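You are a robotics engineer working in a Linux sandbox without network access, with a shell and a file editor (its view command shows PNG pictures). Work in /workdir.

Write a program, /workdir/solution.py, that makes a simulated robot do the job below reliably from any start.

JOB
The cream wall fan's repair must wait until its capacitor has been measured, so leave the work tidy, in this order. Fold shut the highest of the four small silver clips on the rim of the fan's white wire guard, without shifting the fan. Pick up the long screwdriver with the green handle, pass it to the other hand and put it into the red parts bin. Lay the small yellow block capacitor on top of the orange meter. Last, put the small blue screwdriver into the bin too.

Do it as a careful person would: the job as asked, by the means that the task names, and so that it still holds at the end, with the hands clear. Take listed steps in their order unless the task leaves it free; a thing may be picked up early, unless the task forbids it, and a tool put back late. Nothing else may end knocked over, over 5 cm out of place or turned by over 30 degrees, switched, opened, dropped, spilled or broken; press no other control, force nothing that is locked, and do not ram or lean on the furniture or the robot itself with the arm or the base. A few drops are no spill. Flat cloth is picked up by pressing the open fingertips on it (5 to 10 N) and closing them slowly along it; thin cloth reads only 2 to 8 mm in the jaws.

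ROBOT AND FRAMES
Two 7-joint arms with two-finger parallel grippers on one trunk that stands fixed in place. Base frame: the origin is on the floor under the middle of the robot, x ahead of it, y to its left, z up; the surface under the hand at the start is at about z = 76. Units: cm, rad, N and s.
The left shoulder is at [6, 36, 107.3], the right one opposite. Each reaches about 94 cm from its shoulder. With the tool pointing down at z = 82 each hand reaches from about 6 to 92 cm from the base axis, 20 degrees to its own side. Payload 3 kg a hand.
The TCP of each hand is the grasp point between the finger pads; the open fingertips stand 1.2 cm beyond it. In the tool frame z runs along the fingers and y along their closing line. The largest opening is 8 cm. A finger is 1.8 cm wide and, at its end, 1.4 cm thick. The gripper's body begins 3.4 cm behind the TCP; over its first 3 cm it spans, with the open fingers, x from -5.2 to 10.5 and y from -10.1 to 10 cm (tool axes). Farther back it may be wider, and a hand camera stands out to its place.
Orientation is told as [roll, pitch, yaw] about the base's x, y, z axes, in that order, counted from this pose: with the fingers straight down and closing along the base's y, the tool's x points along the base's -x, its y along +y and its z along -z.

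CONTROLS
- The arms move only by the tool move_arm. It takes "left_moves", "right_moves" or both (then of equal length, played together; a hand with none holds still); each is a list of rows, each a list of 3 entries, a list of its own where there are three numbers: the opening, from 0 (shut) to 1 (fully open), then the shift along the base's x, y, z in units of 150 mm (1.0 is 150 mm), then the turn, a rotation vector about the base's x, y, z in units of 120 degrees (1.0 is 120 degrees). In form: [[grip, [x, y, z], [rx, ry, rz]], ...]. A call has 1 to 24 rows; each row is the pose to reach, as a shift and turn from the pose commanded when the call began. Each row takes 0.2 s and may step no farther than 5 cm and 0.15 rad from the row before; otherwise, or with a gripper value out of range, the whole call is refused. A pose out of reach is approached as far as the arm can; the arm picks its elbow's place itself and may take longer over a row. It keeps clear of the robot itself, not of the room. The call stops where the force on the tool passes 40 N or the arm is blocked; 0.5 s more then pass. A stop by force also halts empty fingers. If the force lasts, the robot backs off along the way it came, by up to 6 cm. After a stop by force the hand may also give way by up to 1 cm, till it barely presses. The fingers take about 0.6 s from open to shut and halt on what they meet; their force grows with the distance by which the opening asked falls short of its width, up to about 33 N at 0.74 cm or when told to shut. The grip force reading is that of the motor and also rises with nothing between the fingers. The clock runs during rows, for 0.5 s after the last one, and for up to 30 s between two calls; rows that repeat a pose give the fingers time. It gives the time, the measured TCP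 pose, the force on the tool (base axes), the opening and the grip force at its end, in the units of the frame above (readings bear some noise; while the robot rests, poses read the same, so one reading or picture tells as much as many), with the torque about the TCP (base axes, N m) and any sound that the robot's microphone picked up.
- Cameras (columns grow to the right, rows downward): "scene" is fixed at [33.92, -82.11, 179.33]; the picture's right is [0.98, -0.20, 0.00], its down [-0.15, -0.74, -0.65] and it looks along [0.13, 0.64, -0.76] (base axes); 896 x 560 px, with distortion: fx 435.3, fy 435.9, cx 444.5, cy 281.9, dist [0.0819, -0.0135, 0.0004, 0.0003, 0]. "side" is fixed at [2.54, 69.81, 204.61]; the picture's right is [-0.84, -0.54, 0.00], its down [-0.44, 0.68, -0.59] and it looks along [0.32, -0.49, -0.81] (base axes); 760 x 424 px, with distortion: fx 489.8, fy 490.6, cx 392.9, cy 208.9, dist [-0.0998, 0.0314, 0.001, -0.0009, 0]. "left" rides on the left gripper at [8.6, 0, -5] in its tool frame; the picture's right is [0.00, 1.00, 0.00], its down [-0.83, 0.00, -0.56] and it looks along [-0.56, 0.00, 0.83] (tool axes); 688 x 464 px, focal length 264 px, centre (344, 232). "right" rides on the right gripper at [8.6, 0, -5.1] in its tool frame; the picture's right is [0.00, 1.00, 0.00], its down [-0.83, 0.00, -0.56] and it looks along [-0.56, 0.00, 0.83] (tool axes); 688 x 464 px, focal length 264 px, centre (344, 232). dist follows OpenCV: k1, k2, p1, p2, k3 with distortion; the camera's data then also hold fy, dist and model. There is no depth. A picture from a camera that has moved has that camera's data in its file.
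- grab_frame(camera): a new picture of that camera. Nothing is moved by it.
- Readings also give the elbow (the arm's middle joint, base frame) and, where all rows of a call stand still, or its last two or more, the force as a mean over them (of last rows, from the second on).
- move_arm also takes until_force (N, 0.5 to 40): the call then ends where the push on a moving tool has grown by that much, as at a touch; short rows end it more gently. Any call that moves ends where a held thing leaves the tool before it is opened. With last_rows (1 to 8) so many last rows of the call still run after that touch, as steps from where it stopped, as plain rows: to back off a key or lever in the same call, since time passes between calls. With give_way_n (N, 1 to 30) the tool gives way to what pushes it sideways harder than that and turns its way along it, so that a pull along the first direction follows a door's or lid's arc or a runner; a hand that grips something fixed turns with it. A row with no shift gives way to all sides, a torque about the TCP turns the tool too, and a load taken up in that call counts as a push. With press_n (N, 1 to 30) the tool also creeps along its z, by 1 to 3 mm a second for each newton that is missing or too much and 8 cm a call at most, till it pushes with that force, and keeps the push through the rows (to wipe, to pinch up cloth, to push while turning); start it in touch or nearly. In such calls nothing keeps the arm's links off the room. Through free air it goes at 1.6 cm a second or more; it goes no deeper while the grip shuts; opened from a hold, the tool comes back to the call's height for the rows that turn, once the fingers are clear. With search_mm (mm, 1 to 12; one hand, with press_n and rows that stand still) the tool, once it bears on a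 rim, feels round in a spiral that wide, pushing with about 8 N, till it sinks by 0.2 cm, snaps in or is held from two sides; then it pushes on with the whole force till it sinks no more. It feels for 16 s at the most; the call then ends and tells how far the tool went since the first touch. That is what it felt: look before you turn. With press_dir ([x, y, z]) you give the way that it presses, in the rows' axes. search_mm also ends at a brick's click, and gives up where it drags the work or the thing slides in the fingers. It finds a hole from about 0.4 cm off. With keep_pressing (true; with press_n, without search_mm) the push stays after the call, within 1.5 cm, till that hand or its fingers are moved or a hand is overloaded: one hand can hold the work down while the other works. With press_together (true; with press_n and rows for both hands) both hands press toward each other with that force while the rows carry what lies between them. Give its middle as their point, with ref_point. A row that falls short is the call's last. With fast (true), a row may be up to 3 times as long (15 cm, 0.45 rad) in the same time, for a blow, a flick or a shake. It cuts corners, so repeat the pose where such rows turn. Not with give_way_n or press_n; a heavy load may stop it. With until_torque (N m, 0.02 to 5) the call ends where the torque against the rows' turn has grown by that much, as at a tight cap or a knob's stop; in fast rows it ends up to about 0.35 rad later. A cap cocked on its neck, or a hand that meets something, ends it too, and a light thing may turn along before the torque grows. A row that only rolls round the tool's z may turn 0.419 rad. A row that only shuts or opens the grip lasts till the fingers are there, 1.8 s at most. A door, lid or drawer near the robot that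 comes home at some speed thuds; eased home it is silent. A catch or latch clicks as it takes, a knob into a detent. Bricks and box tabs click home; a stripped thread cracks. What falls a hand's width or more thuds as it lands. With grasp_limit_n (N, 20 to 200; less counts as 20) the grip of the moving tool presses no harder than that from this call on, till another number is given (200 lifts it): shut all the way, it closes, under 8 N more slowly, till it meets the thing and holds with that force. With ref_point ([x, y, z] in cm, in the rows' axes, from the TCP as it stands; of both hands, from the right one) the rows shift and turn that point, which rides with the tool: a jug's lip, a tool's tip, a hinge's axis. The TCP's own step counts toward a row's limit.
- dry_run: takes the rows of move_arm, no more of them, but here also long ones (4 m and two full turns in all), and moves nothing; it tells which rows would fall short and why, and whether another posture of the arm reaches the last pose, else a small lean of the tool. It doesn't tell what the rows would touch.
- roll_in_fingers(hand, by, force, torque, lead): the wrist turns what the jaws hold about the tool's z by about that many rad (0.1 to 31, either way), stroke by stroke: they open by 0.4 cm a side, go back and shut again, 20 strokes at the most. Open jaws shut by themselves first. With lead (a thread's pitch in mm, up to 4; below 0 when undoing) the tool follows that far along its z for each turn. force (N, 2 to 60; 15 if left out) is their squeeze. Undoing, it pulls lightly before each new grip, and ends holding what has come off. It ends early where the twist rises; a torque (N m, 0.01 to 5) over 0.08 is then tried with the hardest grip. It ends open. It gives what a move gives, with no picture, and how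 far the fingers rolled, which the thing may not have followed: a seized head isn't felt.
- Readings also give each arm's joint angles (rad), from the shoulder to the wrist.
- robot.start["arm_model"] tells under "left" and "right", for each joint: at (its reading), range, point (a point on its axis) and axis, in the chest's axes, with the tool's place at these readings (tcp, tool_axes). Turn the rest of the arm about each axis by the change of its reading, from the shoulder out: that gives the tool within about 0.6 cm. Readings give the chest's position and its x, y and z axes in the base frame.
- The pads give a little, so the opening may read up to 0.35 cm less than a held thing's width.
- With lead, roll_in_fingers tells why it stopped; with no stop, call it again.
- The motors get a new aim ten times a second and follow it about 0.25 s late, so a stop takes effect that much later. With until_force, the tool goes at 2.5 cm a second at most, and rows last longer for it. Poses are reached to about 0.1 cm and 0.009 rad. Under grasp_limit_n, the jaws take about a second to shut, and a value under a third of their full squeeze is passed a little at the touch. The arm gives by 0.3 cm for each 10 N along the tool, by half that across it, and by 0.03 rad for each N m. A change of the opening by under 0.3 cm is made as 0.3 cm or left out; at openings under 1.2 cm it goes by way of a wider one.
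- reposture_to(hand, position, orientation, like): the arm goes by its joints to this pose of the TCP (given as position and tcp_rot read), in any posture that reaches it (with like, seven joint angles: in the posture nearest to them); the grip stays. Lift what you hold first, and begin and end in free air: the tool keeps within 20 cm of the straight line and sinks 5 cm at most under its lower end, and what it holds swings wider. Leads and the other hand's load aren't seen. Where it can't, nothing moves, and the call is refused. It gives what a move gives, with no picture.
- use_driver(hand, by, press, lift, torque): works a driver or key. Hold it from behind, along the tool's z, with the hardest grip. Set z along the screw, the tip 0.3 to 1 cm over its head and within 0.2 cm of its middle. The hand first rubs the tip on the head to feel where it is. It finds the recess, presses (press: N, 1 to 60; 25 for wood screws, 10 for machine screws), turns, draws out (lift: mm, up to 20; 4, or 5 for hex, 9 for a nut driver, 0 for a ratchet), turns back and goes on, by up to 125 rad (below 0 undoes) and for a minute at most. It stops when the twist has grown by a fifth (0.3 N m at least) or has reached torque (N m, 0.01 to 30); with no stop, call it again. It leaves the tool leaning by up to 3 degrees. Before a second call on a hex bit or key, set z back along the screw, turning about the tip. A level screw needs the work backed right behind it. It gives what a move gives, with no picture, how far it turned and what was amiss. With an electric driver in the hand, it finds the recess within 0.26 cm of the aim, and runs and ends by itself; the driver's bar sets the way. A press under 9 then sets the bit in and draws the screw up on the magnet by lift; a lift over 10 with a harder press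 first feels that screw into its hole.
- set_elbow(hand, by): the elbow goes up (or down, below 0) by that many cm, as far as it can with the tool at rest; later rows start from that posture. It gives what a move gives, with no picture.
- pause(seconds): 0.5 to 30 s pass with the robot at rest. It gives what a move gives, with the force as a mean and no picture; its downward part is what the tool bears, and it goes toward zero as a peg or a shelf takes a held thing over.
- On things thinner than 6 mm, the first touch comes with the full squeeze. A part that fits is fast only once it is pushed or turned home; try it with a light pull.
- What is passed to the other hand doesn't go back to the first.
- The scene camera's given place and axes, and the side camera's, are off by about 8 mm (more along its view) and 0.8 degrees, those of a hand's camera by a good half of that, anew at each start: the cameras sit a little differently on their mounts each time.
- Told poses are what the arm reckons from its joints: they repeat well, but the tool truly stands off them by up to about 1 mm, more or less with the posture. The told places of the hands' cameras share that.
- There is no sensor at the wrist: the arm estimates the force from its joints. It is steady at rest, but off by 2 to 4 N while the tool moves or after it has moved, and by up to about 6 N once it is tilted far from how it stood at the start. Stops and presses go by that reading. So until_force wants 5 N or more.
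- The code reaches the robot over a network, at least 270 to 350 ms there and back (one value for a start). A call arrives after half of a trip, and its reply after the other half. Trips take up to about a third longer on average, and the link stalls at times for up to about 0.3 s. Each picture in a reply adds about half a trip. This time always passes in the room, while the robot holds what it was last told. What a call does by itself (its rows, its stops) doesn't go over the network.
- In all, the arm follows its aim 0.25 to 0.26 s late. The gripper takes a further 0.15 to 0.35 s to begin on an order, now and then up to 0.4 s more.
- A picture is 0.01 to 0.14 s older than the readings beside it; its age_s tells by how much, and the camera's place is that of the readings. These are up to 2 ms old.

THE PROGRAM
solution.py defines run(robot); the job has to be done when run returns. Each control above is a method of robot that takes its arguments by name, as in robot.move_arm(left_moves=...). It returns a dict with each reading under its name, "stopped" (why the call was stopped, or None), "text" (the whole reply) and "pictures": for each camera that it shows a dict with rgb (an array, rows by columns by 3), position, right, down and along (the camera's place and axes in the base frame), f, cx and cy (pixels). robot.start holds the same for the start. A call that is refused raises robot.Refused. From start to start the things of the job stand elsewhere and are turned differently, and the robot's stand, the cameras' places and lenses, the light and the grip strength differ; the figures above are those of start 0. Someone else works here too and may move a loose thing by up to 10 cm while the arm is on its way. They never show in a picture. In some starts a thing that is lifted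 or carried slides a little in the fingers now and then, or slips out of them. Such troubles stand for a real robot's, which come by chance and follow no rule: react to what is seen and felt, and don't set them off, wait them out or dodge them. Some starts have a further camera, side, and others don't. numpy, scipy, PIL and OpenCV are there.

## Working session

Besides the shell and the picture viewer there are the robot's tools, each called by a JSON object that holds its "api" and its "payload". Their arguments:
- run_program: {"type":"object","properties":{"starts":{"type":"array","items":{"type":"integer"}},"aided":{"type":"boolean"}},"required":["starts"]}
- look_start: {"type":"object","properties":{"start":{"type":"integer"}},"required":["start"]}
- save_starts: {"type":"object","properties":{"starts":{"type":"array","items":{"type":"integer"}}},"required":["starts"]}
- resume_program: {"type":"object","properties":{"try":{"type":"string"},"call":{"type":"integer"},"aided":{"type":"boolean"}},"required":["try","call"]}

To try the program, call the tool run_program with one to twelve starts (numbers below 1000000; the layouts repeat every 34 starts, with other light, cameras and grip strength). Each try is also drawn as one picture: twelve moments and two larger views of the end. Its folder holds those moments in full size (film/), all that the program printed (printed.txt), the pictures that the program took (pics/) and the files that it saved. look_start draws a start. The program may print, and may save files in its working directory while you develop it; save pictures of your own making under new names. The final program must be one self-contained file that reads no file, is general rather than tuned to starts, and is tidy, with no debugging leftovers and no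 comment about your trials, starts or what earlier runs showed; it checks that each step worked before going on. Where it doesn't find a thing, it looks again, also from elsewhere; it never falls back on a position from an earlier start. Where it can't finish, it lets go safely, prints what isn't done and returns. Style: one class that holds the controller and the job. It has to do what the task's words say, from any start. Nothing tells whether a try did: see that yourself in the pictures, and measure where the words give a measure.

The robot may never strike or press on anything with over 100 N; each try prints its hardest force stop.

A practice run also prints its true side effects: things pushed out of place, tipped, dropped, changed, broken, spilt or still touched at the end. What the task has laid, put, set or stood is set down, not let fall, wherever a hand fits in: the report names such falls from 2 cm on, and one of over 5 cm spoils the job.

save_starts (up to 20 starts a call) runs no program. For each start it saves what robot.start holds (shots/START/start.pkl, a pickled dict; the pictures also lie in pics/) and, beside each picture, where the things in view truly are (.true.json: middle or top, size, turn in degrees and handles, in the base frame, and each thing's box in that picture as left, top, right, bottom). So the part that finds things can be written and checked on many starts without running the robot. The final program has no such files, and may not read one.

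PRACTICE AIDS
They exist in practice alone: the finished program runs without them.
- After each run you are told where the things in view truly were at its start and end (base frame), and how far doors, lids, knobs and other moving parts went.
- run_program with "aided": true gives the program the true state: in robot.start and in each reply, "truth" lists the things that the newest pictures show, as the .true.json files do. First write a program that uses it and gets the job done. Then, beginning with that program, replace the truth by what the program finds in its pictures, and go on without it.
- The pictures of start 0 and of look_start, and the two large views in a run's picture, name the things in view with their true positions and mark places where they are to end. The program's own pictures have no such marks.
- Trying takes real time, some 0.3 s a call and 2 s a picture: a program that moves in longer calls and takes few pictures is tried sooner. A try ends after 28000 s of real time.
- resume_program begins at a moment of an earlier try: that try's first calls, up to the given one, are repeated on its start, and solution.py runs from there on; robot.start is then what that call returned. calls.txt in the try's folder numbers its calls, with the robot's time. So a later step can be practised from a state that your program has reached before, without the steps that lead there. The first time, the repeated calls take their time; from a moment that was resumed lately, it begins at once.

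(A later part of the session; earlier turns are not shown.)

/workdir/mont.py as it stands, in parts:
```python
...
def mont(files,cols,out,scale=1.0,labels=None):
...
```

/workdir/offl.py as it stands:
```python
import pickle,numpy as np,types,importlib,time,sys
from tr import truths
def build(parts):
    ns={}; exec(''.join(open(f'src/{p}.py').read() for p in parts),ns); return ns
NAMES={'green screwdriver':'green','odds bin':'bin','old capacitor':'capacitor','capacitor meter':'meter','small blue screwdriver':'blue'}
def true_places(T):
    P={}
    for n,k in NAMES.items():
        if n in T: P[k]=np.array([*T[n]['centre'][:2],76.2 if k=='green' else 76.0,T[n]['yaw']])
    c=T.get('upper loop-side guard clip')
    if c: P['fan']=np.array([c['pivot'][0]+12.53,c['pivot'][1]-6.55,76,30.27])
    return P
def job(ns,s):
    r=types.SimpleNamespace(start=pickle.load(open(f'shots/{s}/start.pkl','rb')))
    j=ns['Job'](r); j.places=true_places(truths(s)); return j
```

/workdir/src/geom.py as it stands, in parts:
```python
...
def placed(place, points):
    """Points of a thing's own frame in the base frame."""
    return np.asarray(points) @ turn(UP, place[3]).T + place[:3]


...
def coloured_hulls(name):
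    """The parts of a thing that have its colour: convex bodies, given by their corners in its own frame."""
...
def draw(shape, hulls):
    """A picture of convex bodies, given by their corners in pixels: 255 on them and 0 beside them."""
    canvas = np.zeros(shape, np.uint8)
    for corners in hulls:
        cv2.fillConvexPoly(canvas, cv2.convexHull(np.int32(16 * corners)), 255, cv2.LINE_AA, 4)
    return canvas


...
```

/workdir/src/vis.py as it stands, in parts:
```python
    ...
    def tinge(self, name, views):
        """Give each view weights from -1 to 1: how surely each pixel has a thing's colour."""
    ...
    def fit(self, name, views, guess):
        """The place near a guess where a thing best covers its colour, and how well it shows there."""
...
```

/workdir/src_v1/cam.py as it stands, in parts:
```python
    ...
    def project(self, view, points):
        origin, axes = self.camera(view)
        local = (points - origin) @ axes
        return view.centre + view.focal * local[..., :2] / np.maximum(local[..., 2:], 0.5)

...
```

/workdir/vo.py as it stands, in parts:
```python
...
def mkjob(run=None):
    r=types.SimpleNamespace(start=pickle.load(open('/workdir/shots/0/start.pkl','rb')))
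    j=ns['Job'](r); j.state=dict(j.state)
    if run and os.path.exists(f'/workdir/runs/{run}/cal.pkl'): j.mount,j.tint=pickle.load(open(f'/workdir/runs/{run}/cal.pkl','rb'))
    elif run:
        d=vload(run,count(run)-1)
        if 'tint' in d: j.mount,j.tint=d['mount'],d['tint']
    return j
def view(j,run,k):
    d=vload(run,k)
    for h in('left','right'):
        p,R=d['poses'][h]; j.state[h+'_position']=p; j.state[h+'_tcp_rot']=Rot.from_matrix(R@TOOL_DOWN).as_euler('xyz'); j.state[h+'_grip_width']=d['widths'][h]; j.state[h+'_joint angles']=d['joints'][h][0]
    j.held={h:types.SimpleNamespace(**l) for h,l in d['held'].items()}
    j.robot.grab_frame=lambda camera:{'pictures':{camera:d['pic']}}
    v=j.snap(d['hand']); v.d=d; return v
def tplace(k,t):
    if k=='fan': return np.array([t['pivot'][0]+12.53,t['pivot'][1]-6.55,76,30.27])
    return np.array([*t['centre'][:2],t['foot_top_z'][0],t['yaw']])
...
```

```bash
cd /workdir && cat src/vis.py
```

```text
    # ---- finding things in pictures

    def tinge(self, name, views):
        """Give each view weights from -1 to 1: how surely each pixel has a thing's colour."""
        for view in views:
            rgb = np.float32(view.rgb / self.tint[view.hand]) + 6
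            top = rgb.max(2)
            weights = np.clip(np.min(COLOURS[name](*(rgb / top[..., None]).transpose(2, 0, 1), top), 0), -1, 1)
            glare = view.rgb.min(2) > 225
            view.weights = np.where(glare, np.maximum(weights, 0), weights) * view.clear

    def cover(self, views, hulls):
        """The sum of the weights that some bodies would cover."""
        total = 0.0
        for view in views:
            canvas = draw(view.clear.shape, self.project(view, hulls))
            u, v, width, height = cv2.boundingRect(canvas)
            total += np.sum(canvas[v:v + height, u:u + width] * view.weights[v:v + height, u:u + width]) / 255
        return total

    def likeness(self, view, hulls):
        """From 0 to 1: how well a view shows the colour on some bodies and not round them, if it shows them."""
        pixels = self.project(view, hulls)
        canvas = draw(view.clear.shape, pixels)
        whole = cv2.contourArea(cv2.convexHull(np.float32(pixels.reshape(-1, 2))))
        inside = (canvas > 127) & view.clear
        around = halo(canvas, 0.12 * np.sqrt(inside.sum())) & view.clear
        if inside.sum() < 30 or around.sum() < 30:
            return 0.0
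        contrast = (view.weights[inside] > 0).mean() - (view.weights[around] > 0).mean()
        return max(0.0, contrast) * min(1.0, inside.sum() / min(0.5 * whole, 6000))

    def shaft_shows(self, name, view, place):
        """From 0 to 1: how clearly a thin line runs where a screwdriver's shaft would be."""
        along = np.linspace(HANDLES[name][-1][0] + 0.8, SOLIDS[name][1] - 0.5, 12)
        lines = along[:, None] * X + np.arange(-0.9, 1, 0.15)[:, None, None] * Y + SOLIDS[name][5] / 2 * UP
        shades = self.sample(view, np.log(view.rgb[..., 2] + 15), placed(place, lines))
        left, right = shades[5:8] - shades[1:4], shades[5:8] - shades[9:12]
        ridge = np.minimum(np.abs(left), np.abs(right)) * (left * right > 0) * shades.all(0)
        return np.tanh(5 * ridge).mean(1).max()

    def guesses(self, name, views):
        """The places where a thing's outline, as seen from above, best fits its colour in the views."""
        hulls = coloured_hulls(name)
        size = np.abs(hulls[..., :2]).max()
        cell = np.clip(size / 25, 0.2, 0.8)
        grid = np.arange(10, 130, cell)[:, None] * X + np.arange(-90, 110, cell)[:, None, None] * Y
        level = (BENCH + np.median(hulls[..., 2])) * UP
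        evidence = sum(self.sample(view, np.maximum(view.weights, 0), grid + level) for view in views)
        half, yaws, fits = int(1.5 * size / cell) + 2, range(0, 360, 12), []
        for yaw in yaws:
            stamp = draw((2 * half + 1,) * 2, (hulls @ turn(UP, yaw).T)[..., :2] / cell + half)
            band = halo(stamp, 0.2 * np.sqrt(np.count_nonzero(stamp)))
            fits.append(cv2.filter2D(evidence, -1, stamp / stamp.sum() - band / band.sum()))
        best, turns, found = np.max(fits, 0), np.argmax(fits, 0), []
        least = max(0.15, 0.3 * best.max())
        while len(found) < 4 and best.max() > least:
            row, column = np.unravel_index(best.argmax(), best.shape)
            found.append(np.array([*grid[row, column, :2], BENCH, yaws[turns[row, column]]]))
            cv2.circle(best, (int(column), int(row)), int(size / cell), 0, -1)
        return found

    def fit(self, name, views, guess):
        """The place near a guess where a thing best covers its colour, and how well it shows there."""
        hulls = coloured_hulls(name)
        size = np.abs(hulls[..., :2]).max()

        def place_of(values):
            return np.insert(values, 2, guess[2])

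        shows = np.array([self.likeness(view, placed(guess, hulls)) for view in views])
        best = [views[k] for k in np.argsort(-shows)[:5] if shows[k] >= 0.6 * shows.max()]
        values = guess[[0, 1, 3]]
        for step in (0.3 + 0.08 * size, 0.4):
            values = descend(lambda v: -self.cover(best, placed(place_of(v), hulls)), values,
                             (step, step, np.degrees(step / size)))
        place = place_of(values)
        shows = [self.likeness(view, placed(place, hulls))
                 + (0.15 * self.shaft_shows(name, view, place) - 0.08 if name in HANDLES else 0) for view in best]
        return place, np.mean(shows) + 0.03 * (len(best) - 1)

    def locate(self, name, views):
        """Where some views show a thing, or None. Places far out in the pictures count for less."""
        self.tinge(name, views)
        last, middle = self.places.get(name), coloured_hulls(name).mean((0, 1)) * (1, 1, 0)

        def fits_round(guess):
            spot = placed(guess, middle)
            spot[2] = BENCH + (FLOORS[self.support(spot)] if name in GOALS else 0)
            yaws = guess[3] + np.array(LOOKALIKE_TURNS.get(name, [0]))
            return [self.fit(name, views, np.append(spot - turn(UP, yaw) @ middle, yaw)) for yaw in yaws]

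        fits = [] if last is None else fits_round(last)
        if not any(score > 0.8 and self.apart(name, place, last) < 3 for place, score in fits):
            fits += [fit for guess in self.guesses(name, views) for fit in fits_round(guess)]
        self.fits = fits
        centre = np.mean([self.cast(view, view.centre, BENCH) for view in views], axis=0)
        doubt = 0.01 / np.sqrt(len(views))
        merits = [score * (score > 0.45) - doubt * np.linalg.norm(place[:3] - centre) for place, score in fits]
        return fits[np.argmax(merits)][0] if max(merits, default=0) > 0.25 else None

    def update(self, name, views):
        """Take a thing's place from some views. Tells whether they show it."""
        place = self.locate(name, views)
        if place is not None:
            self.places[name] = place
        return place is not None

    def middle(self, name):
        """The point under the middle of a thing's coloured parts."""
        return placed(self.places[name], coloured_hulls(name).mean((0, 1)) * (1, 1, 0))

    def support(self, point):
        """What a thing at a point would lie on."""
        for name in ("bin", "meter"):
            if name in self.places:
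                local = (point - self.places[name][:3]) @ turn(UP, self.places[name][3])
                if (np.abs(local[:2]) < SOLIDS[name][1:4:2]).all():
                    return name
        return "bench"

    @staticmethod
    def apart(name, place, other):
        """How far a thing's coloured parts move from one place to another."""
        hulls = coloured_hulls(name)
        return np.abs(placed(place, hulls) - placed(other, hulls))[..., :2].max()

    def fit_rim(self, views, place):
        """The fan's exact place, from both edges of its guard's rim, and how clearly these show."""
        spokes = np.array([turn(FAN_AXIS, angle) @ CLIP_RADIAL for angle in np.linspace(-100, 100, 120)])
        rim = RIM_CENTRE + RIM_RADIUS * spokes
        probes = []
        for view in views:
            rays = rim - (self.camera(view)[0] - place[:3]) @ turn(UP, place[3])
            rays /= np.linalg.norm(rays, axis=1, keepdims=True)
            across = np.cross(rays, np.cross(FAN_AXIS, spokes))
            across /= np.linalg.norm(across, axis=1, keepdims=True)
            in_front = np.sum(rays * spokes, axis=1) < np.where(rays @ FAN_AXIS > -0.15, -0.3, 1)
            probes.append((view, np.log(view.rgb[..., 2] + 15) * view.clear, in_front,
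                           np.vstack([rim + offset * across - CLIP_HINGE for offset in (-0.34, -0.1, 0.34, 0.1)])))

        def clarity(poses):
            total = np.zeros(len(poses))
            turns = Rotation.from_rotvec(np.outer(poses[:, 3], UP), degrees=True).as_matrix()
            for view, shade, in_front, points in probes:
                shades = self.sample(view, shade, points @ turns.transpose(0, 2, 1) + poses[:, None, :3])
                shades = shades.reshape(len(poses), 2, 2, -1)
                steps = np.tanh(3 * (shades[:, :, 1] - shades[:, :, 0])) * (shades > 2.7).all(2) * in_front
                edges = steps.reshape(len(poses), 2, -1, 6).mean(3)
                total += (np.abs(edges.sum(1)) + edges.sum(1) / 2 + np.abs(edges).min(1)).mean(1) / len(views)
            return total

        shifts = [(x, y, 0, 0) for x, y in product(np.arange(-4.5, 4.6, 0.3), repeat=2)]
        grids = [np.append(placed(place, CLIP_HINGE), place[3] + spin) + shifts for spin in range(-8, 9, 2)]
        starts = [grid[clarity(grid).argmax()] for grid in grids]
        ends = np.array([descend(lambda pose: -clarity(pose[None])[0], start, (0.2, 0.2, 0, 1)) for start in starts])
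        best = ends[clarity(ends).argmax()]
        self.fits = ends, clarity(ends)
        return np.append(placed(best, -CLIP_HINGE), best[3]), clarity(best[None])[0]

    def check_load(self, hand, *other_cameras):
        """See how a load lies in the fingers, where it can slide and swivel. Tells whether it lies as before."""
        load, (p, rot) = self.held[hand], self.pose(hand)
        views = [self.snap(camera) for camera in (hand, *other_cameras)]
        views[0].clear[:] = True
        self.tinge(load.name, views)
        hulls = coloured_hulls(load.name) @ load.axes.T + load.origin
        area = 1 + sum(np.count_nonzero(draw(view.clear.shape, self.project(view, hulls @ rot.T + p)))
                       for view in views)

        def cost(change):
            moved = hulls @ turn(Y, change[1]).T + change * (1, 0, 1)
            aside = (load.origin @ turn(Y, change[1]).T + change * (1, 0, 1)) @ turn(Y, change[1]) @ load.axes[:, 2]
            return (-self.cover(views, moved @ rot.T + p) / area + 0.01 * np.linalg.norm(change * (1, 0.1, 1))
                    + 0.02 * (aside - load.origin @ load.axes[:, 2]) ** 2)

        change = min((descend(cost, swivel * Y, (0.5, 6, 0.5)) for swivel in range(-60, 61, 20)), key=cost)
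        self.info = change, cost(change), cost(0 * Y)
        load.axes = turn(Y, change[1]) @ load.axes
        load.origin = turn(Y, change[1]) @ load.origin + change * (1, 0, 1)
        return np.linalg.norm(change * (1, 0.1, 1)) < 0.6
```

```bash
cd /workdir && cat src/steps.py
```

```text
    # ---- looking about

    def look_at(self, hand, target, distance, sight=-UP, yaws=range(0, 360, 30)):
        """Take a picture of a point, looking along the given line of sight as nearly as is easy."""
        self.park(OTHER[hand])
        options = []
        for yaw, pitch, roll in product(yaws, range(-40, 81, 20), (-40, -20, 0, 20, 40)):
            rot = tool_axes(yaw, pitch, roll)
            options.append(SimpleNamespace(p=target - rot @ (CAMERA_IN_TOOL + distance * SIGHT), rot=rot,
                                           penalty=4 * np.linalg.norm(rot @ SIGHT - sight) + 0.003 * abs(roll)))
        best = self.choose(hand, options, self.opening[hand], margin=6, entry=0 * UP)
        self.travel(hand, best.p, best.rot, best.q)
        if hand not in self.held and self.opening[hand] < 8:
            self.grip(hand, 8)
        return self.snap(hand)

    def survey(self):
        """Calibrate both hand cameras and find the things of the job, and the spare capacitor among them."""
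        views = [self.snap(hand) for hand in SIDE]
        self.update("fan", views)
        for hand in ("right", "left"):
            side = SIDE[hand]
            middle = np.array([43.0, 20.0 * side, BENCH])
            views += [self.look_at(hand, middle, distance, np.multiply(sight, (1, side, 1)), [yaw * side])
                      for sight, yaw, distance in SURVEY]
            self.calibrate(hand, views[-len(SURVEY):], middle)
        self.places.clear()
        for name in COLOURS:
            self.update(name, views)

    def find(self, name, hand=None):
        """Look straight down at a thing: where it is expected, and then all over the bench."""
        expected = self.places.get(name, np.zeros(4))[:2]
        spots = sorted(product(*SEARCH), key=lambda spot: np.linalg.norm(spot - expected))
        if name in self.places:
            spots.insert(0, self.middle(name)[:2])
        for _ in range(len(spots) + 4):
            if not spots:
                break
            spot = spots.pop(0)
            try:
                view = self.look_at(hand or ("left" if spot[1] > 5 else "right"), np.append(spot, BENCH),
                                    46 if name in ("bin", "fan") else 36)
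            except RuntimeError:
                if hand in self.held or not hand or not self.state["stopped"]:
                    continue
                raise
            if self.update(name, [view]):
                if np.linalg.norm(self.middle(name)[:2] - spot) < (3 if name == "bin" else 12):
                    return
                spots.insert(0, self.middle(name)[:2])
        raise RuntimeError(f"the {name} is nowhere to be seen")

    def still_there(self, name, hand, slack):
        """Look from where the hand is. Tells whether a thing is where it was thought to be."""
        views, before = [self.snap(hand)], self.places[name]
        self.tinge(name, views)
        place, score = self.fit(name, views, before)
        return score > 0.4 and self.apart(name, place, before) < slack

    # ---- the clip

    def shut_clip(self):
        """Draw the shut fingertips across the rim, so that they fold the clip over till it clicks."""
        hand = "left"
        if "fan" not in self.places:
            self.find("fan")
        place = self.places["fan"]
        views = [self.look_at(hand, placed(place, CLIP_HINGE), 20, turn(UP, place[3]) @ sight) for sight in CLIP_SIGHTS]
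        place, clarity = self.fit_rim(views, place)
        if clarity < 0.7:
            self.find("fan")
            raise RuntimeError("the guard's rim did not show clearly")
        self.places["fan"] = place
        axis, radial = np.array([FAN_AXIS, CLIP_RADIAL]) @ turn(UP, place[3]).T
        rot = np.column_stack([-axis, np.cross(radial, axis), -radial])

        def tips_at(lead, height):
            return placed(place, CLIP_HINGE) + (lead - 0.9) * axis + (height + 1.2) * radial

        self.grip(hand, 0)
        self.go_to(hand, tips_at(-1.9, 9), rot)
        self.glide(hand, tips_at(-1.9, 3), rot)
        self.clicked, height = False, 0.7
        for _ in range(3):
            free = self.glide(hand, tips_at(-1.9, height), rot, step=0.5, until_force=6)
            for lead in np.arange(-0.4, 1.3, 0.17):
                if free and not self.clicked:
                    free = self.glide(hand, tips_at(lead, height), rot, step=0.3, until_force=6)
            self.shift(hand, 0.6 * (radial - axis), step=0.3)
            self.glide(hand, tips_at(-1.9, 3), rot, step=1.0)
            if self.clicked:
                break
            height += -0.3 if free else 0.25
        self.glide(hand, tips_at(-1.9, 9), rot)
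        if not self.clicked:
            raise RuntimeError("the clip did not click shut")

    # ---- picking up

    def plan_grasp(self, name, hand):
        """The easiest way to take a thing, and to set it down later, without touching anything else."""
        place, grasp = self.places[name], GRASPS["shaft" if name == "green" and self.taker else name]
        skip = [name, "bench", "arm", *{self.support(self.middle(name))} - {"bin"}]
        found = []
        for (yaw, along, opening, dislike), pitch in product(grasp["sides"], grasp["pitches"]):
            axes, options = tool_axes(yaw, pitch), []
            spot = along * X
            tcp = spot + SOLIDS[name][5] / 2 * UP - 0.5 * axes[:, 2]
            tcp[2] = max(tcp[2], grasp["gap"] - (finger_points(0) @ axes.T)[..., 2].min())
            load = SimpleNamespace(name=name, axes=axes.T, origin=-tcp @ axes)
            for skew in (0, -12, 12, -24, 24, -35, 35):
                options.append(SimpleNamespace(
                    p=placed(place, spot + turn(UP, skew) @ (tcp - spot)), rot=turn(UP, place[3] + skew) @ axes,
                    hand=hand, opening=opening, load=load,
                    penalty=dislike + 0.03 * abs(pitch - grasp["pitches"][0]) + 0.04 * abs(skew) + (skew / 25) ** 2))
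            with suppress(RuntimeError):
                best = self.choose(hand, options, opening, skip=skip, margin=2)
                if name != "green":
                    best.cost += self.choose(hand, self.put_poses(load), opening, skip=[*skip, GOALS[name], "green"]).cost
                found.append(best)
        return min(found, key=lambda option: option.cost, default=None)

    def pick(self, name):
        """Pick a thing up, with whichever hand does it more easily. The green screwdriver stays with its taker."""
        hands = [self.taker] if name == "green" and self.taker else SIDE
        grasps = [grasp for grasp in (self.plan_grasp(name, hand) for hand in hands) if grasp]
        if not grasps:
            raise RuntimeError(f"no hand can get at the {name}")
        grasp = min(grasps, key=lambda option: option.cost)
        hand, before = grasp.hand, self.places[name]
        if name == "blue":
            self.find("bin", hand)
        self.park(OTHER[hand])
        self.travel(hand, grasp.p + HOVER * UP, grasp.rot, grasp.q)
        if not self.update(name, [self.snap(hand)]) or self.apart(name, self.places[name], before) > 1.2:
            raise RuntimeError(f"the {name} is not where it was seen")
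        place = self.places[name]
        rot = turn(UP, place[3] - before[3]) @ grasp.rot
        p = placed(place, (grasp.p - before[:3]) @ turn(UP, before[3]))
        self.grip(hand, grasp.opening)
        self.glide(hand, p + 4 * UP, rot, until_force=12)
        if not self.glide(hand, p, rot, step=0.5, until_force=8):
            self.shift(hand, 0.3 * UP)
            place[2] += self.pose(hand)[0][2] - p[2] - 0.3
        if not self.still_there(name, hand, 0.9):
            self.glide(hand, p + HOVER * UP)
            raise RuntimeError(f"the {name} is not between the fingers")
        grasp.load.width = self.grip(hand, 0)
        if grasp.load.width < 0.08:
            raise RuntimeError(f"the fingers closed beside the {name}")
        self.held[hand] = grasp.load
        del self.places[name]
        self.shift(hand, 6 * UP, step=1.0)

    def hand_over(self, giver):
        """One hand holds the green screwdriver out, and the other takes it by the shaft."""
        taker, load, side = OTHER[giver], self.held[giver], -SIDE[giver]
        (_, along, opening, _), = GRASPS["shaft"]["sides"]
        spot, upright = np.array([along, 0, SOLIDS["green"][5] / 2]), tool_axes(0, GRASPS["shaft"]["pitches"][0])
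        take_axes = turn(X, -90 * side) @ upright
        take_tcp = spot - 0.5 * take_axes[:, 2]
        self.park(taker)
        self.check_load(giver)
        heading, roll, x, y, height = np.array(list(product(*MEETINGS))).T
        axes = Rotation.from_euler("ZX", side * np.column_stack([heading, roll]), degrees=True).as_matrix()
        origin, here = np.column_stack([x, side * y, BENCH + height]), self.pose(giver)[0]
        give_rot, take_rot = axes @ load.axes.T, axes @ take_axes
        give_p, take_p = origin - give_rot @ load.origin, origin + axes @ take_tcp
        give_q, give_cost = self.costs(giver, give_p, give_rot, 5.5, margin=5)
        take_q, take_cost = self.costs(taker, take_p, take_rot, opening, ["arm"], 5, -9 * take_rot[:, :, 2])
        beneath = np.hstack([np.linspace(here, origin, 8, axis=1), np.linspace(give_p, take_p, 3, axis=1)])
        beneath[..., 2] = BENCH + 1
        cost = (give_cost + take_cost + 0.1 * height + 0.02 * np.linalg.norm(give_p - here, axis=1)
                + 0.25 * np.maximum(0, 8 - self.distance(beneath, ["spare", "blue", "capacitor"]).min(1)))
        best = cost.argmin()
        if not np.isfinite(cost[best]):
            raise RuntimeError("there is no room for passing the screwdriver")
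        self.travel(giver, give_p[best], give_rot[best], give_q[best])
        way_out = -9 * take_rot[best][:, 2]
        self.travel(taker, take_p[best] + way_out, take_rot[best], take_q[best])
        self.grip(taker, 5)
        self.check_load(giver, taker)
        p, rot = self.pose(giver)
        axes = rot @ load.axes
        arrived = self.glide(taker, p + rot @ load.origin + axes @ take_tcp, axes @ take_axes, 1.0, until_force=8)
        if not arrived or not 0.08 < self.grip(taker, 0) < 1:
            self.grip(taker, 5)
            self.shift(taker, way_out)
            raise RuntimeError(f"the {taker} hand did not get hold of the shaft")
        self.held[taker] = SimpleNamespace(name="green", axes=upright.T, origin=0.5 * UP - spot @ upright,
                                           width=self.state[taker + "_grip_width"])
        self.taker = taker
        self.release(giver, -9 * rot[:, 2])
        del self.places["green"]

    # ---- putting down

    def put_poses(self, load):
        """The tool's poses for setting a load down at its goal."""
        place = self.places[GOALS[load.name]]
        if load.name == "capacitor":
            rots = [(turn(UP, place[3] + yaw + skew) @ load.axes.T, skew) for yaw in (0, 180) for skew in (0, -15, 15)]
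            return [SimpleNamespace(p=placed(place, [0, 0.35, FLOORS["meter"]]) - rot @ load.origin, rot=rot,
                                    penalty=0.1 * abs(skew)) for rot, skew in rots]
        if load.name == "green":
            butt = tool_axes(0) @ (load.origin + load.axes @ [SOLIDS["green"][0], 0, SOLIDS["green"][5] / 2])
            along, height = min(6.5, -8.5 - butt[0]), max(9.5, -butt[2])
            return [SimpleNamespace(p=placed(place, [0, along * way, height]), rot=tool_axes(place[3] + 90 * way),
                                    penalty=0) for way in (1, -1)]
        return [SimpleNamespace(p=placed(place, [-4.45 * way, -2.3, 3.8]), penalty=0,
                                rot=tool_axes(place[3] + 90 - 90 * way, 33, -8 * way)) for way in (1, -1)]

    def underside(self, hand, p, rot):
        """The height of a load's lowest point, with the hand at a pose."""
        load = self.held[hand]
        corners = np.vstack([*coloured_hulls(load.name), (SOLIDS[load.name][1], 0, SOLIDS[load.name][5] / 2)])
        return ((corners @ load.axes.T + load.origin) @ rot.T + p)[:, 2].min()

    def put(self, hand):
        """Carry the load to the bin or the meter, lower it till it is down, and let go."""
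        self.park(OTHER[hand])
        load = self.held[hand]
        goal = GOALS[load.name]
        for _ in range(4):
            options = self.put_poses(load)
            rise = (BENCH + SOLIDS[goal][5] + 3.3 - self.underside(hand, options[0].p, options[0].rot)) * UP
            best = self.choose(hand, options, load.width + 1.6, skip=[goal, "bench", "green"], margin=2, entry=rise)
            self.travel(hand, best.p + rise, best.rot, best.q)
            if load.name == "green" and not self.check_load(hand):
                continue
            if self.still_there(goal, hand, 1.3):
                free = self.glide(hand, best.p - 1.2 * (goal == "meter") * UP, best.rot, step=0.6, until_force=7)
                gap = self.underside(hand, *self.pose(hand)) - BENCH - FLOORS[goal]
                if (gap < 3.3) if goal == "bin" else (gap < 1.5 and not free):
                    if not free:
                        self.shift(hand, 0.1 * UP)
                    self.release(hand, rise + 2 * UP)
                    return
                self.glide(hand, best.p + rise)
            self.find(goal, hand)
        raise RuntimeError(f"the {load.name} could not be set down at the {goal}")

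    def set_aside(self, hand):
        """Lay the load down on a free part of the bench."""
        self.park(OTHER[hand])
        load = self.held[hand]
        rots = [turn(UP, yaw) @ load.axes.T for yaw in range(0, 360, 45)]
        options = [SimpleNamespace(p=np.array([x, y, BENCH]) - rot @ load.origin, rot=rot, penalty=0.02 * abs(y - 10))
                   for x, y, rot in product((48, 56), range(-20, 51, 10), rots)]
        best = self.choose(hand, options, 6, skip=["bench"], margin=6)
        self.travel(hand, best.p + 8 * UP, best.rot, best.q)
        self.glide(hand, best.p - UP, best.rot, step=0.6, until_force=7)
        self.shift(hand, 0.1 * UP)
        self.release(hand, HOVER * UP)

    # ---- the job

    def bring(self, name):
        """Take a thing to its goal, and look whether it lies there."""
        goal = GOALS[name]
        if not self.held:
            if goal not in self.places:
                self.find(goal)
            self.find(name)
            if self.support(self.middle(name)) != goal:
                self.pick(name)
        if self.held:
            if name == "green" and not self.taker:
                self.hand_over(*self.held)
            hand, = self.held
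            self.put(hand)
            view = self.look_at(hand, self.places[goal][:3], 42)
            if not (self.update(goal, [view]) and self.update(name, [view])):
                raise RuntimeError(f"the {name} was not seen at the {goal}")
        if self.support(self.middle(name)) != goal:
            raise RuntimeError(f"the {name} lies beside the {goal}")
        if name == "green" and not self.taker:
            raise RuntimeError("it lies in the bin but has not been passed over")

    def attempt(self, title, action, *arguments, tries=3):
        """Try an action till it works. A load that has failed twice is laid down, to be taken anew."""
        for failures in range(tries):
            try:
                if failures % 3 == 2 and action == self.bring and self.held:
                    self.set_aside(*self.held)
                action(*arguments)
                return True
            except (RuntimeError, self.robot.Refused) as trouble:
                print(f"Trying to {title}: {trouble}.")
        return False

    def run(self):
        steps = [("find the things", 3, self.survey), ("shut the clip", 3, self.shut_clip),
                 ("pass the green screwdriver over and put it in the bin", 9, self.bring, "green"),
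                 ("lay the capacitor on the meter", 9, self.bring, "capacitor"),
                 ("put the blue screwdriver in the bin", 9, self.bring, "blue")]
        while steps:
            title, tries, *action = steps[0]
            if not self.attempt(title, *action, tries=tries):
                break
            steps.pop(0)
        for hand in list(self.held):
            self.attempt("lay the load down", self.set_aside, hand)
        for hand in sorted(SIDE, key=lambda hand: self.pose(hand)[0][2], reverse=True):
            self.attempt("take the hands clear", self.park, hand)
        print("Not done: " + "; ".join(title for title, *_ in steps) + "." if steps else "All done.")


def run(robot):
    Job(robot).run()
```

```bash
cd /workdir && cat src/dev.py ed.py lg.sh vl.py vo.py t23.py
```

```text
import pickle, sys, traceback, time
NAMES={'green screwdriver':'green','odds bin':'bin','old capacitor':'capacitor','capacitor meter':'meter','small blue screwdriver':'blue','new black capacitor':'spare'}
def _place(k,t):
    if k=='fan': return np.array([t['pivot'][0]+12.53,t['pivot'][1]-6.55,76,30.27])
    p=np.array([*t['centre'][:2],t['foot_top_z'][0],t['yaw']])
    if k in('capacitor','spare'): p[:3]=placed(p,[-0.33,0,0])
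    return p
class Dev(Job):
    def __init__(s,robot):
        super().__init__(robot); s.n=0; s.tr={}; s.note(robot.start); s.log=open('log.txt','w',buffering=1)
        class Spy:
            Refused=robot.Refused
            def __getattr__(_,k): return getattr(robot,k)
            def grab_frame(_,camera): s.last_reply=robot.grab_frame(camera=camera); return s.last_reply
        s.robot=Spy()
    def say(s,*a): print(*a,file=s.log)
    def note(s,r):
        out={}
        for t in r.get('truth') or []:
            k='fan' if t['name']=='upper loop-side guard clip' else NAMES.get(t['name'],t['name'])
            out[k]=t
        s.tr.update(out); return out
    def where(s):
        f=sys._getframe(2); tags=[]
        while f and f.f_code.co_name!='run':
            if f.f_code.co_name not in('<listcomp>','attempt','follow','command','bring','<genexpr>'): tags.append(f.f_code.co_name)
            f=f.f_back
        return '.'.join(reversed(tags))
    def snap(s,hand):
        v=super().snap(hand); now=s.note(s.last_reply); tag=s.where()
        p=dict(s.last_reply['pictures'][hand]); rgb=p.pop('rgb')
        held={h:dict(vars(l)) for h,l in s.held.items()}
        pickle.dump(dict(hand=hand,tag=tag,pic=p,png=cv2.imencode('.png',rgb[...,::-1])[1],truth=now,alltruth=dict(s.tr),held=held,
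            poses={h:s.pose(h) for h in SIDE},widths={h:s.state[h+'_grip_width'] for h in SIDE},joints={h:s.joints(h) for h in SIDE},places=dict(s.places),mount=dict(s.mount),tint=dict(s.tint)),open(f'v{s.n:03d}.pkl','wb'))
        s.say(f'  [pic {s.n} {hand} {tag}]'); s.n+=1
        return v
    def command(s,control,**a):
        h=a.get('hand') or ('left' if 'left_moves' in a else 'right')
        try: super().command(control,**a)
        except s.robot.Refused as e: s.say('REFUSED',control,h,str(e)[:200],a.get('position')); raise
        finally:
            st=s.state
            extra=[l[-60:] for l in st['text'].split('\n') if 'heard' in l or 'reach' in l]
            s.say(f"  {st['clock']:.0f} {s.where()} {h[0]} {np.round(st[h+'_position'],1).tolist()} F{np.round(st[h+'_wrist_force'],0).astype(int).tolist()} w{st[h+'_grip_width']} q{np.round(st[h+'_joint angles'],1).tolist()}",(st['stopped'] or '')[:70],*extra)
    def err(s,name,p):
        if name not in s.tr or p is None: return ''
        t=_place(name,s.tr[name]); per=180 if name in('capacitor','spare') else 360
        e=np.array([*(p-t)[:3],(p[3]-t[3]+per/2)%per-per/2])
        return 'err '+str(e.round(2).tolist())+(' BIG' if np.abs(e*[1,1,0,0.12]).max()>0.6 else '')
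    def locate(s,name,views):
        p=super().locate(name,views)
        s.say('LOC',name,None if p is None else p.round(1).tolist(),s.err(name,p),[(round(float(c),2),*q[[0,1,3]].round().astype(int).tolist()) for q,c in sorted(s.fits,key=lambda f:-f[1])[:3]]); return p
    def fit(s,name,views,guess):
        p,c=super().fit(name,views,guess)
        if sys._getframe(1).f_code.co_name=='still_there': s.say('STILL',name,'score %.2f apart %.2f'%(c,s.apart(name,p,guess)),s.err(name,guess))
        return p,c
    def fit_rim(s,views,place):
        p,c=super().fit_rim(views,place); e=''
        if 'fan' in s.tr: e=((placed(p,CLIP_HINGE)-s.tr['fan']['pivot'])@turn(UP,30.27)@np.c_[FAN_AXIS,CLIP_RADIAL,np.cross(FAN_AXIS,CLIP_RADIAL)]).round(2)
        s.say('RIM',p.round(2),'clarity %.2f'%c,e); return p,c
    def calibrate(s,hand,*a):
        super().calibrate(hand,*a); s.say('CAL',hand,s.mount[hand][:3].round(2),np.degrees(s.mount[hand][3:]).round(2),s.tint[hand].round(2))
    def check_load(s,hand,*o):
        r=super().check_load(hand,*o); l=s.held[hand]; p,R=s.pose(hand); e=''
        if l.name in s.tr: e=((np.array(s.tr[l.name]['centre'])-p)@R-l.origin-l.axes@[0,0,SOLIDS[l.name][5]/2]).round(1)
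        s.say('LOAD',r,s.info[0].round(1),'%.2f %.2f'%s.info[1:],e); return r
    def attempt(s,title,action,*a,**k):
        s.say('STEP',title); return super().attempt(title,action,*a,**k)
def run(robot):
    import builtins
    j=Dev(robot)
    def pr(*a,**k):
        builtins.print(*a,**k)
        if 'file' not in k: builtins.print('PRINT',*a,file=j.log)
    globals()['print']=pr
    j.run()
def edit(f,pairs):
    f=f if '/' in f or f.endswith('.py') else f'/workdir/src/{f}.py'
    s=open(f).read()
    for a,b in pairs:
        assert a in s,a
        s=s.replace(a,b)
    open(f,'w').write(s)
def between(f,a,b,new):
    f=f'/workdir/src/{f}.py'; s=open(f).read(); i=s.index(a); j=s.index(b,i) if b else len(s)
    open(f,'w').write(s[:i]+new+s[j:])
#!/bin/bash
# short log
grep -E "^(LOC|STILL|RIM|CAL|LOAD|STEP|PRINT|REFUSED)|heard|force|block" runs/$1/log.txt | cut -c1-${2:-190}
import pickle,cv2,glob,numpy as np
from mont import mont
def vload(run,k):
    d=pickle.load(open(f'/workdir/runs/{run}/v{k:03d}.pkl','rb')); d['bgr']=cv2.imdecode(d['png'],1); d['pic']['rgb']=d['bgr'][...,::-1].copy(); return d
def count(run): return len(glob.glob(f'/workdir/runs/{run}/v*.pkl'))
def show(run,ks,cols=4,scale=0.6,out='v/a.png'):
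    D=[vload(run,k) for k in ks]; mont([d['bgr'] for d in D],cols,out,scale,[f"{k} {d['hand'][0]} {d['tag'][-28:]}" for k,d in zip(ks,D)])
if __name__=='__main__':
    import sys
    run=sys.argv[1]; ks=eval(sys.argv[2]); show(run,list(ks),int(sys.argv[3]) if len(sys.argv)>3 else 4,float(sys.argv[4]) if len(sys.argv)>4 else 0.6)
# offline vision harness
from vl import *
from offl import build
import types,time,os,sys
from scipy.spatial.transform import Rotation as Rot
PARTS=['head','geom','motion','cam']+(['vis'] if os.path.exists('/workdir/src/vis.py') else [])+['steps']
ns=build(PARTS); globals().update({k:v for k,v in ns.items() if not k.startswith('__') and k!='run'})
RUNS=['010_start%d'%s for s in (0,2,4,6,7,15,19,29)]+['008_start1']
def mkjob(run=None):
    r=types.SimpleNamespace(start=pickle.load(open('/workdir/shots/0/start.pkl','rb')))
    j=ns['Job'](r); j.state=dict(j.state)
    if run and os.path.exists(f'/workdir/runs/{run}/cal.pkl'): j.mount,j.tint=pickle.load(open(f'/workdir/runs/{run}/cal.pkl','rb'))
    elif run:
        d=vload(run,count(run)-1)
        if 'tint' in d: j.mount,j.tint=d['mount'],d['tint']
    return j
def view(j,run,k):
    d=vload(run,k)
    for h in('left','right'):
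        p,R=d['poses'][h]; j.state[h+'_position']=p; j.state[h+'_tcp_rot']=Rot.from_matrix(R@TOOL_DOWN).as_euler('xyz'); j.state[h+'_grip_width']=d['widths'][h]; j.state[h+'_joint angles']=d['joints'][h][0]
    j.held={h:types.SimpleNamespace(**l) for h,l in d['held'].items()}
    j.robot.grab_frame=lambda camera:{'pictures':{camera:d['pic']}}
    v=j.snap(d['hand']); v.d=d; return v
def tplace(k,t):
    if k=='fan': return np.array([t['pivot'][0]+12.53,t['pivot'][1]-6.55,76,30.27])
    return np.array([*t['centre'][:2],t['foot_top_z'][0],t['yaw']])
def over(v,canvas):
    im=v.d['bgr'].copy()
    for s,c in((1,(0,255,0)),(-1,(255,0,255))):
        cs,_=cv2.findContours(np.uint8(s*canvas>0.5),cv2.RETR_LIST,cv2.CHAIN_APPROX_NONE); cv2.drawContours(im,cs,-1,c,1)
    return im
from t21 import *
import inspect,textwrap
g=float(sys.argv[1]); n=int(sys.argv[2]); rad=float(sys.argv[3]); turns=eval(sys.argv[4])
COLOURS['fan']=lambda r,g_,b,top:[(top - 125) / 25, np.maximum(25 * (g_ - b - 0.05),np.minimum(g,(top-240)/15)), 12 * (b - 0.5), 25 * (0.07 - r + g_)]
LOOKALIKE_TURNS['fan']=turns
src=open('src/vis.py').read(); i=src.index('    def guesses'); k=src.index('    def fit(')
code=textwrap.dedent(src[i:k]).replace('len(found) < 4',f'len(found) < {n}').replace('int(size / cell), 0',f'int({rad}*size / cell), 0')
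exec(code,ns); ns['Job'].guesses=ns['guesses']
S=[(2,4),(2,3,4,5),(4,5),(7,),(4,),(0,1),(6,),(8,),(9,)]; ok=np.zeros(len(S),int); t0=time.time(); bad=[]
for run in R22:
    j=mkjob(run); V=[view(j,run,k) for k in range(10)]; tint(j,V)
    t=tplace('fan',V[-1].d['alltruth']['fan'])
    for i,ks in enumerate(S):
        j.places={}; p=j.locate('fan',[V[k] for k in ks])
        good=p is not None and np.linalg.norm(p[:2]-t[:2])<4 and abs((p[3]-t[3]+180)%360-180)<7
        ok[i]+=good
        if not good: bad.append((run[9:],ks,'N' if p is None else 'W'))
print(sys.argv[1:],ok,'%.1fs'%((time.time()-t0)/90),bad)
```

```bash
cd /workdir && ./lg.sh 013_start18 170 | tail -42; grep -n "pic" runs/013_start18/log.txt | tail -42 | head -16; cat t21.py
```

```text
LOC bin [34.9, -19.4, 76.0, 182.1] err [0.08, 0.13, 0.0, 0.1] [(0.91, 35, -19, 182), (0.91, 35, -19, 182), (0.87, 35, -21, 362)]
LOC blue [33.3, -42.3, 76.0, 277.3] err [-0.08, 0.61, 0.0, 1.29] BIG [(0.88, 33, -42, 277), (0.73, 33, -38, 457)]
STILL blue score 0.79 apart 2.48 err [-0.08, 0.61, 0.0, 1.29] BIG
PRINT Trying to put the blue screwdriver in the bin: the blue is not between the fingers.
LOC blue [33.4, -42.7, 76.0, 277.1] err [0.01, 0.23, 0.0, 1.08] [(0.9, 33, -43, 277), (0.76, 33, -39, 456)]
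LOC bin [34.9, -19.4, 76.0, 182.1] err [0.06, 0.13, 0.0, 0.1] [(0.91, 35, -19, 182), (0.87, 35, -21, 362), (0.55, 39, -23, 452)]
LOC blue [33.3, -42.3, 76.0, 276.9] err [-0.1, 0.62, 0.0, 0.93] BIG [(0.89, 33, -42, 277), (0.72, 33, -38, 457)]
STILL blue score 0.80 apart 2.29 err [-0.1, 0.62, 0.0, 0.93] BIG
PRINT Trying to put the blue screwdriver in the bin: the blue is not between the fingers.
LOC blue [33.5, -42.6, 76.0, 277.8] err [0.06, 0.25, 0.0, 1.83] [(0.89, 33, -43, 278), (0.75, 33, -39, 457)]
LOC bin [34.9, -19.4, 76.0, 182.2] err [0.05, 0.13, 0.0, 0.17] [(0.91, 35, -19, 182), (0.87, 35, -21, 362), (0.55, 39, -23, 452)]
LOC blue [33.3, -42.3, 76.0, 276.8] err [-0.09, 0.65, 0.0, 0.79] BIG [(0.88, 33, -42, 277), (0.72, 33, -38, 456)]
STILL blue score 0.79 apart 2.29 err [-0.09, 0.65, 0.0, 0.79] BIG
PRINT Trying to put the blue screwdriver in the bin: the blue is not between the fingers.
LOC blue [33.5, -42.7, 76.0, 277.3] err [0.06, 0.23, 0.0, 1.25] [(0.91, 33, -43, 277), (0.76, 33, -39, 457)]
LOC bin [34.8, -19.4, 76.0, 182.2] err [0.03, 0.14, 0.0, 0.23] [(0.91, 35, -19, 182), (0.87, 35, -21, 362), (0.55, 39, -23, 452)]
LOC blue [33.3, -42.2, 76.0, 277.7] err [-0.09, 0.67, 0.0, 1.67] BIG [(0.88, 33, -42, 278), (0.72, 33, -38, 456)]
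STILL blue score 0.75 apart 2.50 err [-0.09, 0.67, 0.0, 1.67] BIG
PRINT Trying to put the blue screwdriver in the bin: the blue is not between the fingers.
LOC blue [33.5, -42.7, 76.0, 276.7] err [0.06, 0.17, 0.0, 0.68] [(0.89, 33, -43, 277), (0.74, 33, -39, 455)]
LOC bin [34.9, -19.4, 76.0, 182.1] err [0.07, 0.09, 0.0, 0.1] [(0.9, 35, -19, 182), (0.9, 35, -19, 182), (0.87, 35, -21, 362)]
LOC blue [33.3, -42.2, 76.0, 276.8] err [-0.08, 0.66, 0.0, 0.84] BIG [(0.89, 33, -42, 277), (0.72, 33, -38, 457)]
STILL blue score 0.80 apart 2.37 err [-0.08, 0.66, 0.0, 0.84] BIG
PRINT Trying to put the blue screwdriver in the bin: the blue is not between the fingers.
LOC blue [33.5, -42.7, 76.0, 277.7] err [0.05, 0.2, 0.0, 1.66] [(0.9, 33, -43, 278), (0.77, 33, -39, 457)]
LOC bin [34.9, -19.4, 76.0, 182.1] err [0.06, 0.14, 0.0, 0.12] [(0.91, 35, -19, 182), (0.91, 35, -19, 182), (0.87, 35, -21, 362)]
LOC blue [33.3, -42.3, 76.0, 276.9] err [-0.08, 0.6, 0.0, 0.88] BIG [(0.88, 33, -42, 277), (0.72, 33, -38, 456)]
STILL blue score 0.81 apart 2.25 err [-0.08, 0.6, 0.0, 0.88] BIG
PRINT Trying to put the blue screwdriver in the bin: the blue is not between the fingers.
LOC blue [33.5, -42.7, 76.0, 277.6] err [0.07, 0.16, 0.0, 1.57] [(0.91, 33, -43, 278), (0.76, 33, -39, 457)]
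LOC bin [34.9, -19.4, 76.0, 182.1] err [0.06, 0.12, 0.0, 0.12] [(0.91, 35, -19, 182), (0.91, 35, -19, 182), (0.87, 35, -21, 362)]
LOC blue [33.3, -42.2, 76.0, 277.0] err [-0.07, 0.65, 0.0, 1.03] BIG [(0.88, 33, -42, 277), (0.73, 33, -38, 456)]
STILL blue score 0.82 apart 2.24 err [-0.07, 0.65, 0.0, 1.03] BIG
PRINT Trying to put the blue screwdriver in the bin: the blue is not between the fingers.
LOC blue [33.4, -42.7, 76.0, 275.7] err [-0.01, 0.22, 0.0, -0.26] [(0.91, 33, -43, 276), (0.76, 33, -39, 456)]
LOC bin [34.9, -19.4, 76.0, 182.1] err [0.05, 0.11, 0.0, 0.12] [(0.91, 35, -19, 182), (0.91, 35, -19, 182), (0.87, 35, -21, 362)]
LOC blue [33.3, -42.3, 76.0, 276.6] err [-0.1, 0.64, 0.0, 0.58] BIG [(0.88, 33, -42, 277), (0.72, 33, -38, 456)]
STILL blue score 0.79 apart 2.33 err [-0.1, 0.64, 0.0, 0.58] BIG
PRINT Trying to put the blue screwdriver in the bin: the blue is not between the fingers.
STEP take the hands clear
STEP take the hands clear
PRINT Not done: put the blue screwdriver in the bin.
227:  [pic 49 right pick.still_there]
229:  450 pick.glide r [33.7, -45.4, 91.5] F[2, 0, -2] w3.61 q[-0.4, -0.4, -0.0, 2.9, 0.4, 0.9, -2.4] 
233:  [pic 50 right find.look_at]
235:  461 pick.find.look_at.travel.swing r [41.2, -22.1, 114.4] F[1, 0, 0] w7.95 q[0.3, -0.3, 0.0, 2.2, 0.1, 1.6, 0.3] 
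236:  [pic 51 right pick.find.look_at]
238:  466 pick.travel.swing r [33.8, -45.8, 91.6] F[2, 0, 0] w7.95 q[-0.5, -0.4, -0.0, 2.9, 0.4, 0.9, -2.4] 
239:  [pic 52 right pick]
241:  469 pick.grip r [33.8, -45.9, 91.6] F[2, 0, 0] w3.56 q[-0.5, -0.4, -0.0, 2.9, 0.4, 0.9, -2.4] 
242:  474 pick.glide r [33.7, -45.4, 81.6] F[0, 0, 0] w3.56 q[-0.4, -0.0, -0.0, 2.9, 0.6, 0.5, -2.7] 
243:  476 pick.glide r [33.6, -45.4, 77.7] F[1, 0, -1] w3.56 q[-0.4, 0.2, 0.0, 2.8, 0.8, 0.4, -2.9] 
244:  [pic 53 right pick.still_there]
246:  479 pick.glide r [33.6, -45.4, 91.6] F[2, 0, -2] w3.56 q[-0.5, -0.4, 0.0, 2.9, 0.4, 0.9, -2.4] 
250:  [pic 54 right find.look_at]
252:  490 pick.find.look_at.travel.swing r [41.3, -22.2, 114.4] F[3, 0, 0] w8.01 q[0.3, -0.3, 0.0, 2.2, 0.1, 1.6, 0.3] 
253:  [pic 55 right pick.find.look_at]
255:  495 pick.travel.swing r [33.8, -45.9, 91.6] F[2, 0, 0] w8.01 q[-0.5, -0.4, 0.0, 2.9, 0.4, 0.9, -2.5] 
from vo import *
import sys
R22=['022_start%d'%s for s in (6,8,22,33,29,3,40,41,42,43)]
def tint(j,views):
    for h in SIDE:
        greys = np.vstack([view.rgb[~view.clear] for view in views if view.hand==h])
        greys = greys[(greys.min(1) > 0.65 * greys.max(1)) & (greys.min(1) > 60) & (greys.max(1) < 245)]
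        j.tint[h] = np.median(greys / greys[:, 1:2], axis=0)
if __name__=='__main__':
  if len(sys.argv)>2: COLOURS['fan']=eval(sys.argv[2])
  for run in R22:
    j=mkjob(run); V=[view(j,run,k) for k in range(10)]; tint(j,V)
    t=tplace('fan',V[-1].d['alltruth']['fan']); o=[]
    for ks in eval(sys.argv[1]):
        j.places={}; p=j.locate('fan',[V[k] for k in ks])
        good=[c for q,c in j.fits if np.linalg.norm(q[:2]-t[:2])<5 and abs((q[3]-t[3]+180)%360-180)<10]; bad=[c for q,c in j.fits if c not in good]
        e='None' if p is None else '%.1f,%.1f,%.0f'%(*(p-t)[:2],(p[3]-t[3]+180)%360-180)
        o.append('%-14s %.2f/%.2f'%(e,max(good,default=0),max(bad,default=0)))
    print(run[4:].ljust(8),' | '.join(o))
```

```bash
cd /workdir && cat > t24.py <<'E'
from vo import *
run='013_start18'; j=mkjob(run); ims=[]
for k in (52,53):
    v=view(j,run,k); j.tinge('blue',[v]); t=tplace('blue',v.d['alltruth']['blue']); 
    pl=v.d['places']['blue']; p,s=j.fit('blue',[v],pl); print(t,pl,p,s)
    im=v.d['bgr'].copy()
    for place,c in ((t,(0,255,0)),(p,(0,0,255))):
        cv=draw(v.clear.shape,j.project(v,placed(place,coloured_hulls('blue'))))
        cs,_=cv2.findContours(np.uint8(cv>127),cv2.RETR_LIST,cv2.CHAIN_APPROX_NONE); cv2.drawContours(im,cs,-1,c,1)
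    ims+= [im, cv2.cvtColor(np.uint8(127+127*v.weights),cv2.COLOR_GRAY2BGR)]
mont(ims,2,'v/a.png',1.0,['']*4)
E
python3 t24.py
```

```text
[ 33.4 -42.9  76.  -84. ] [ 33.46489732 -42.73069929  76.         276.68255418] [ 33.31752049 -42.23704211  76.         276.83585786] 0.8891765551207816
[ 33.4 -42.9  76.  -84. ] [ 33.31752049 -42.23704211  76.         276.83585786] [ 32.9215024  -39.89682413  76.         275.67147706] 0.7998488173358739
```

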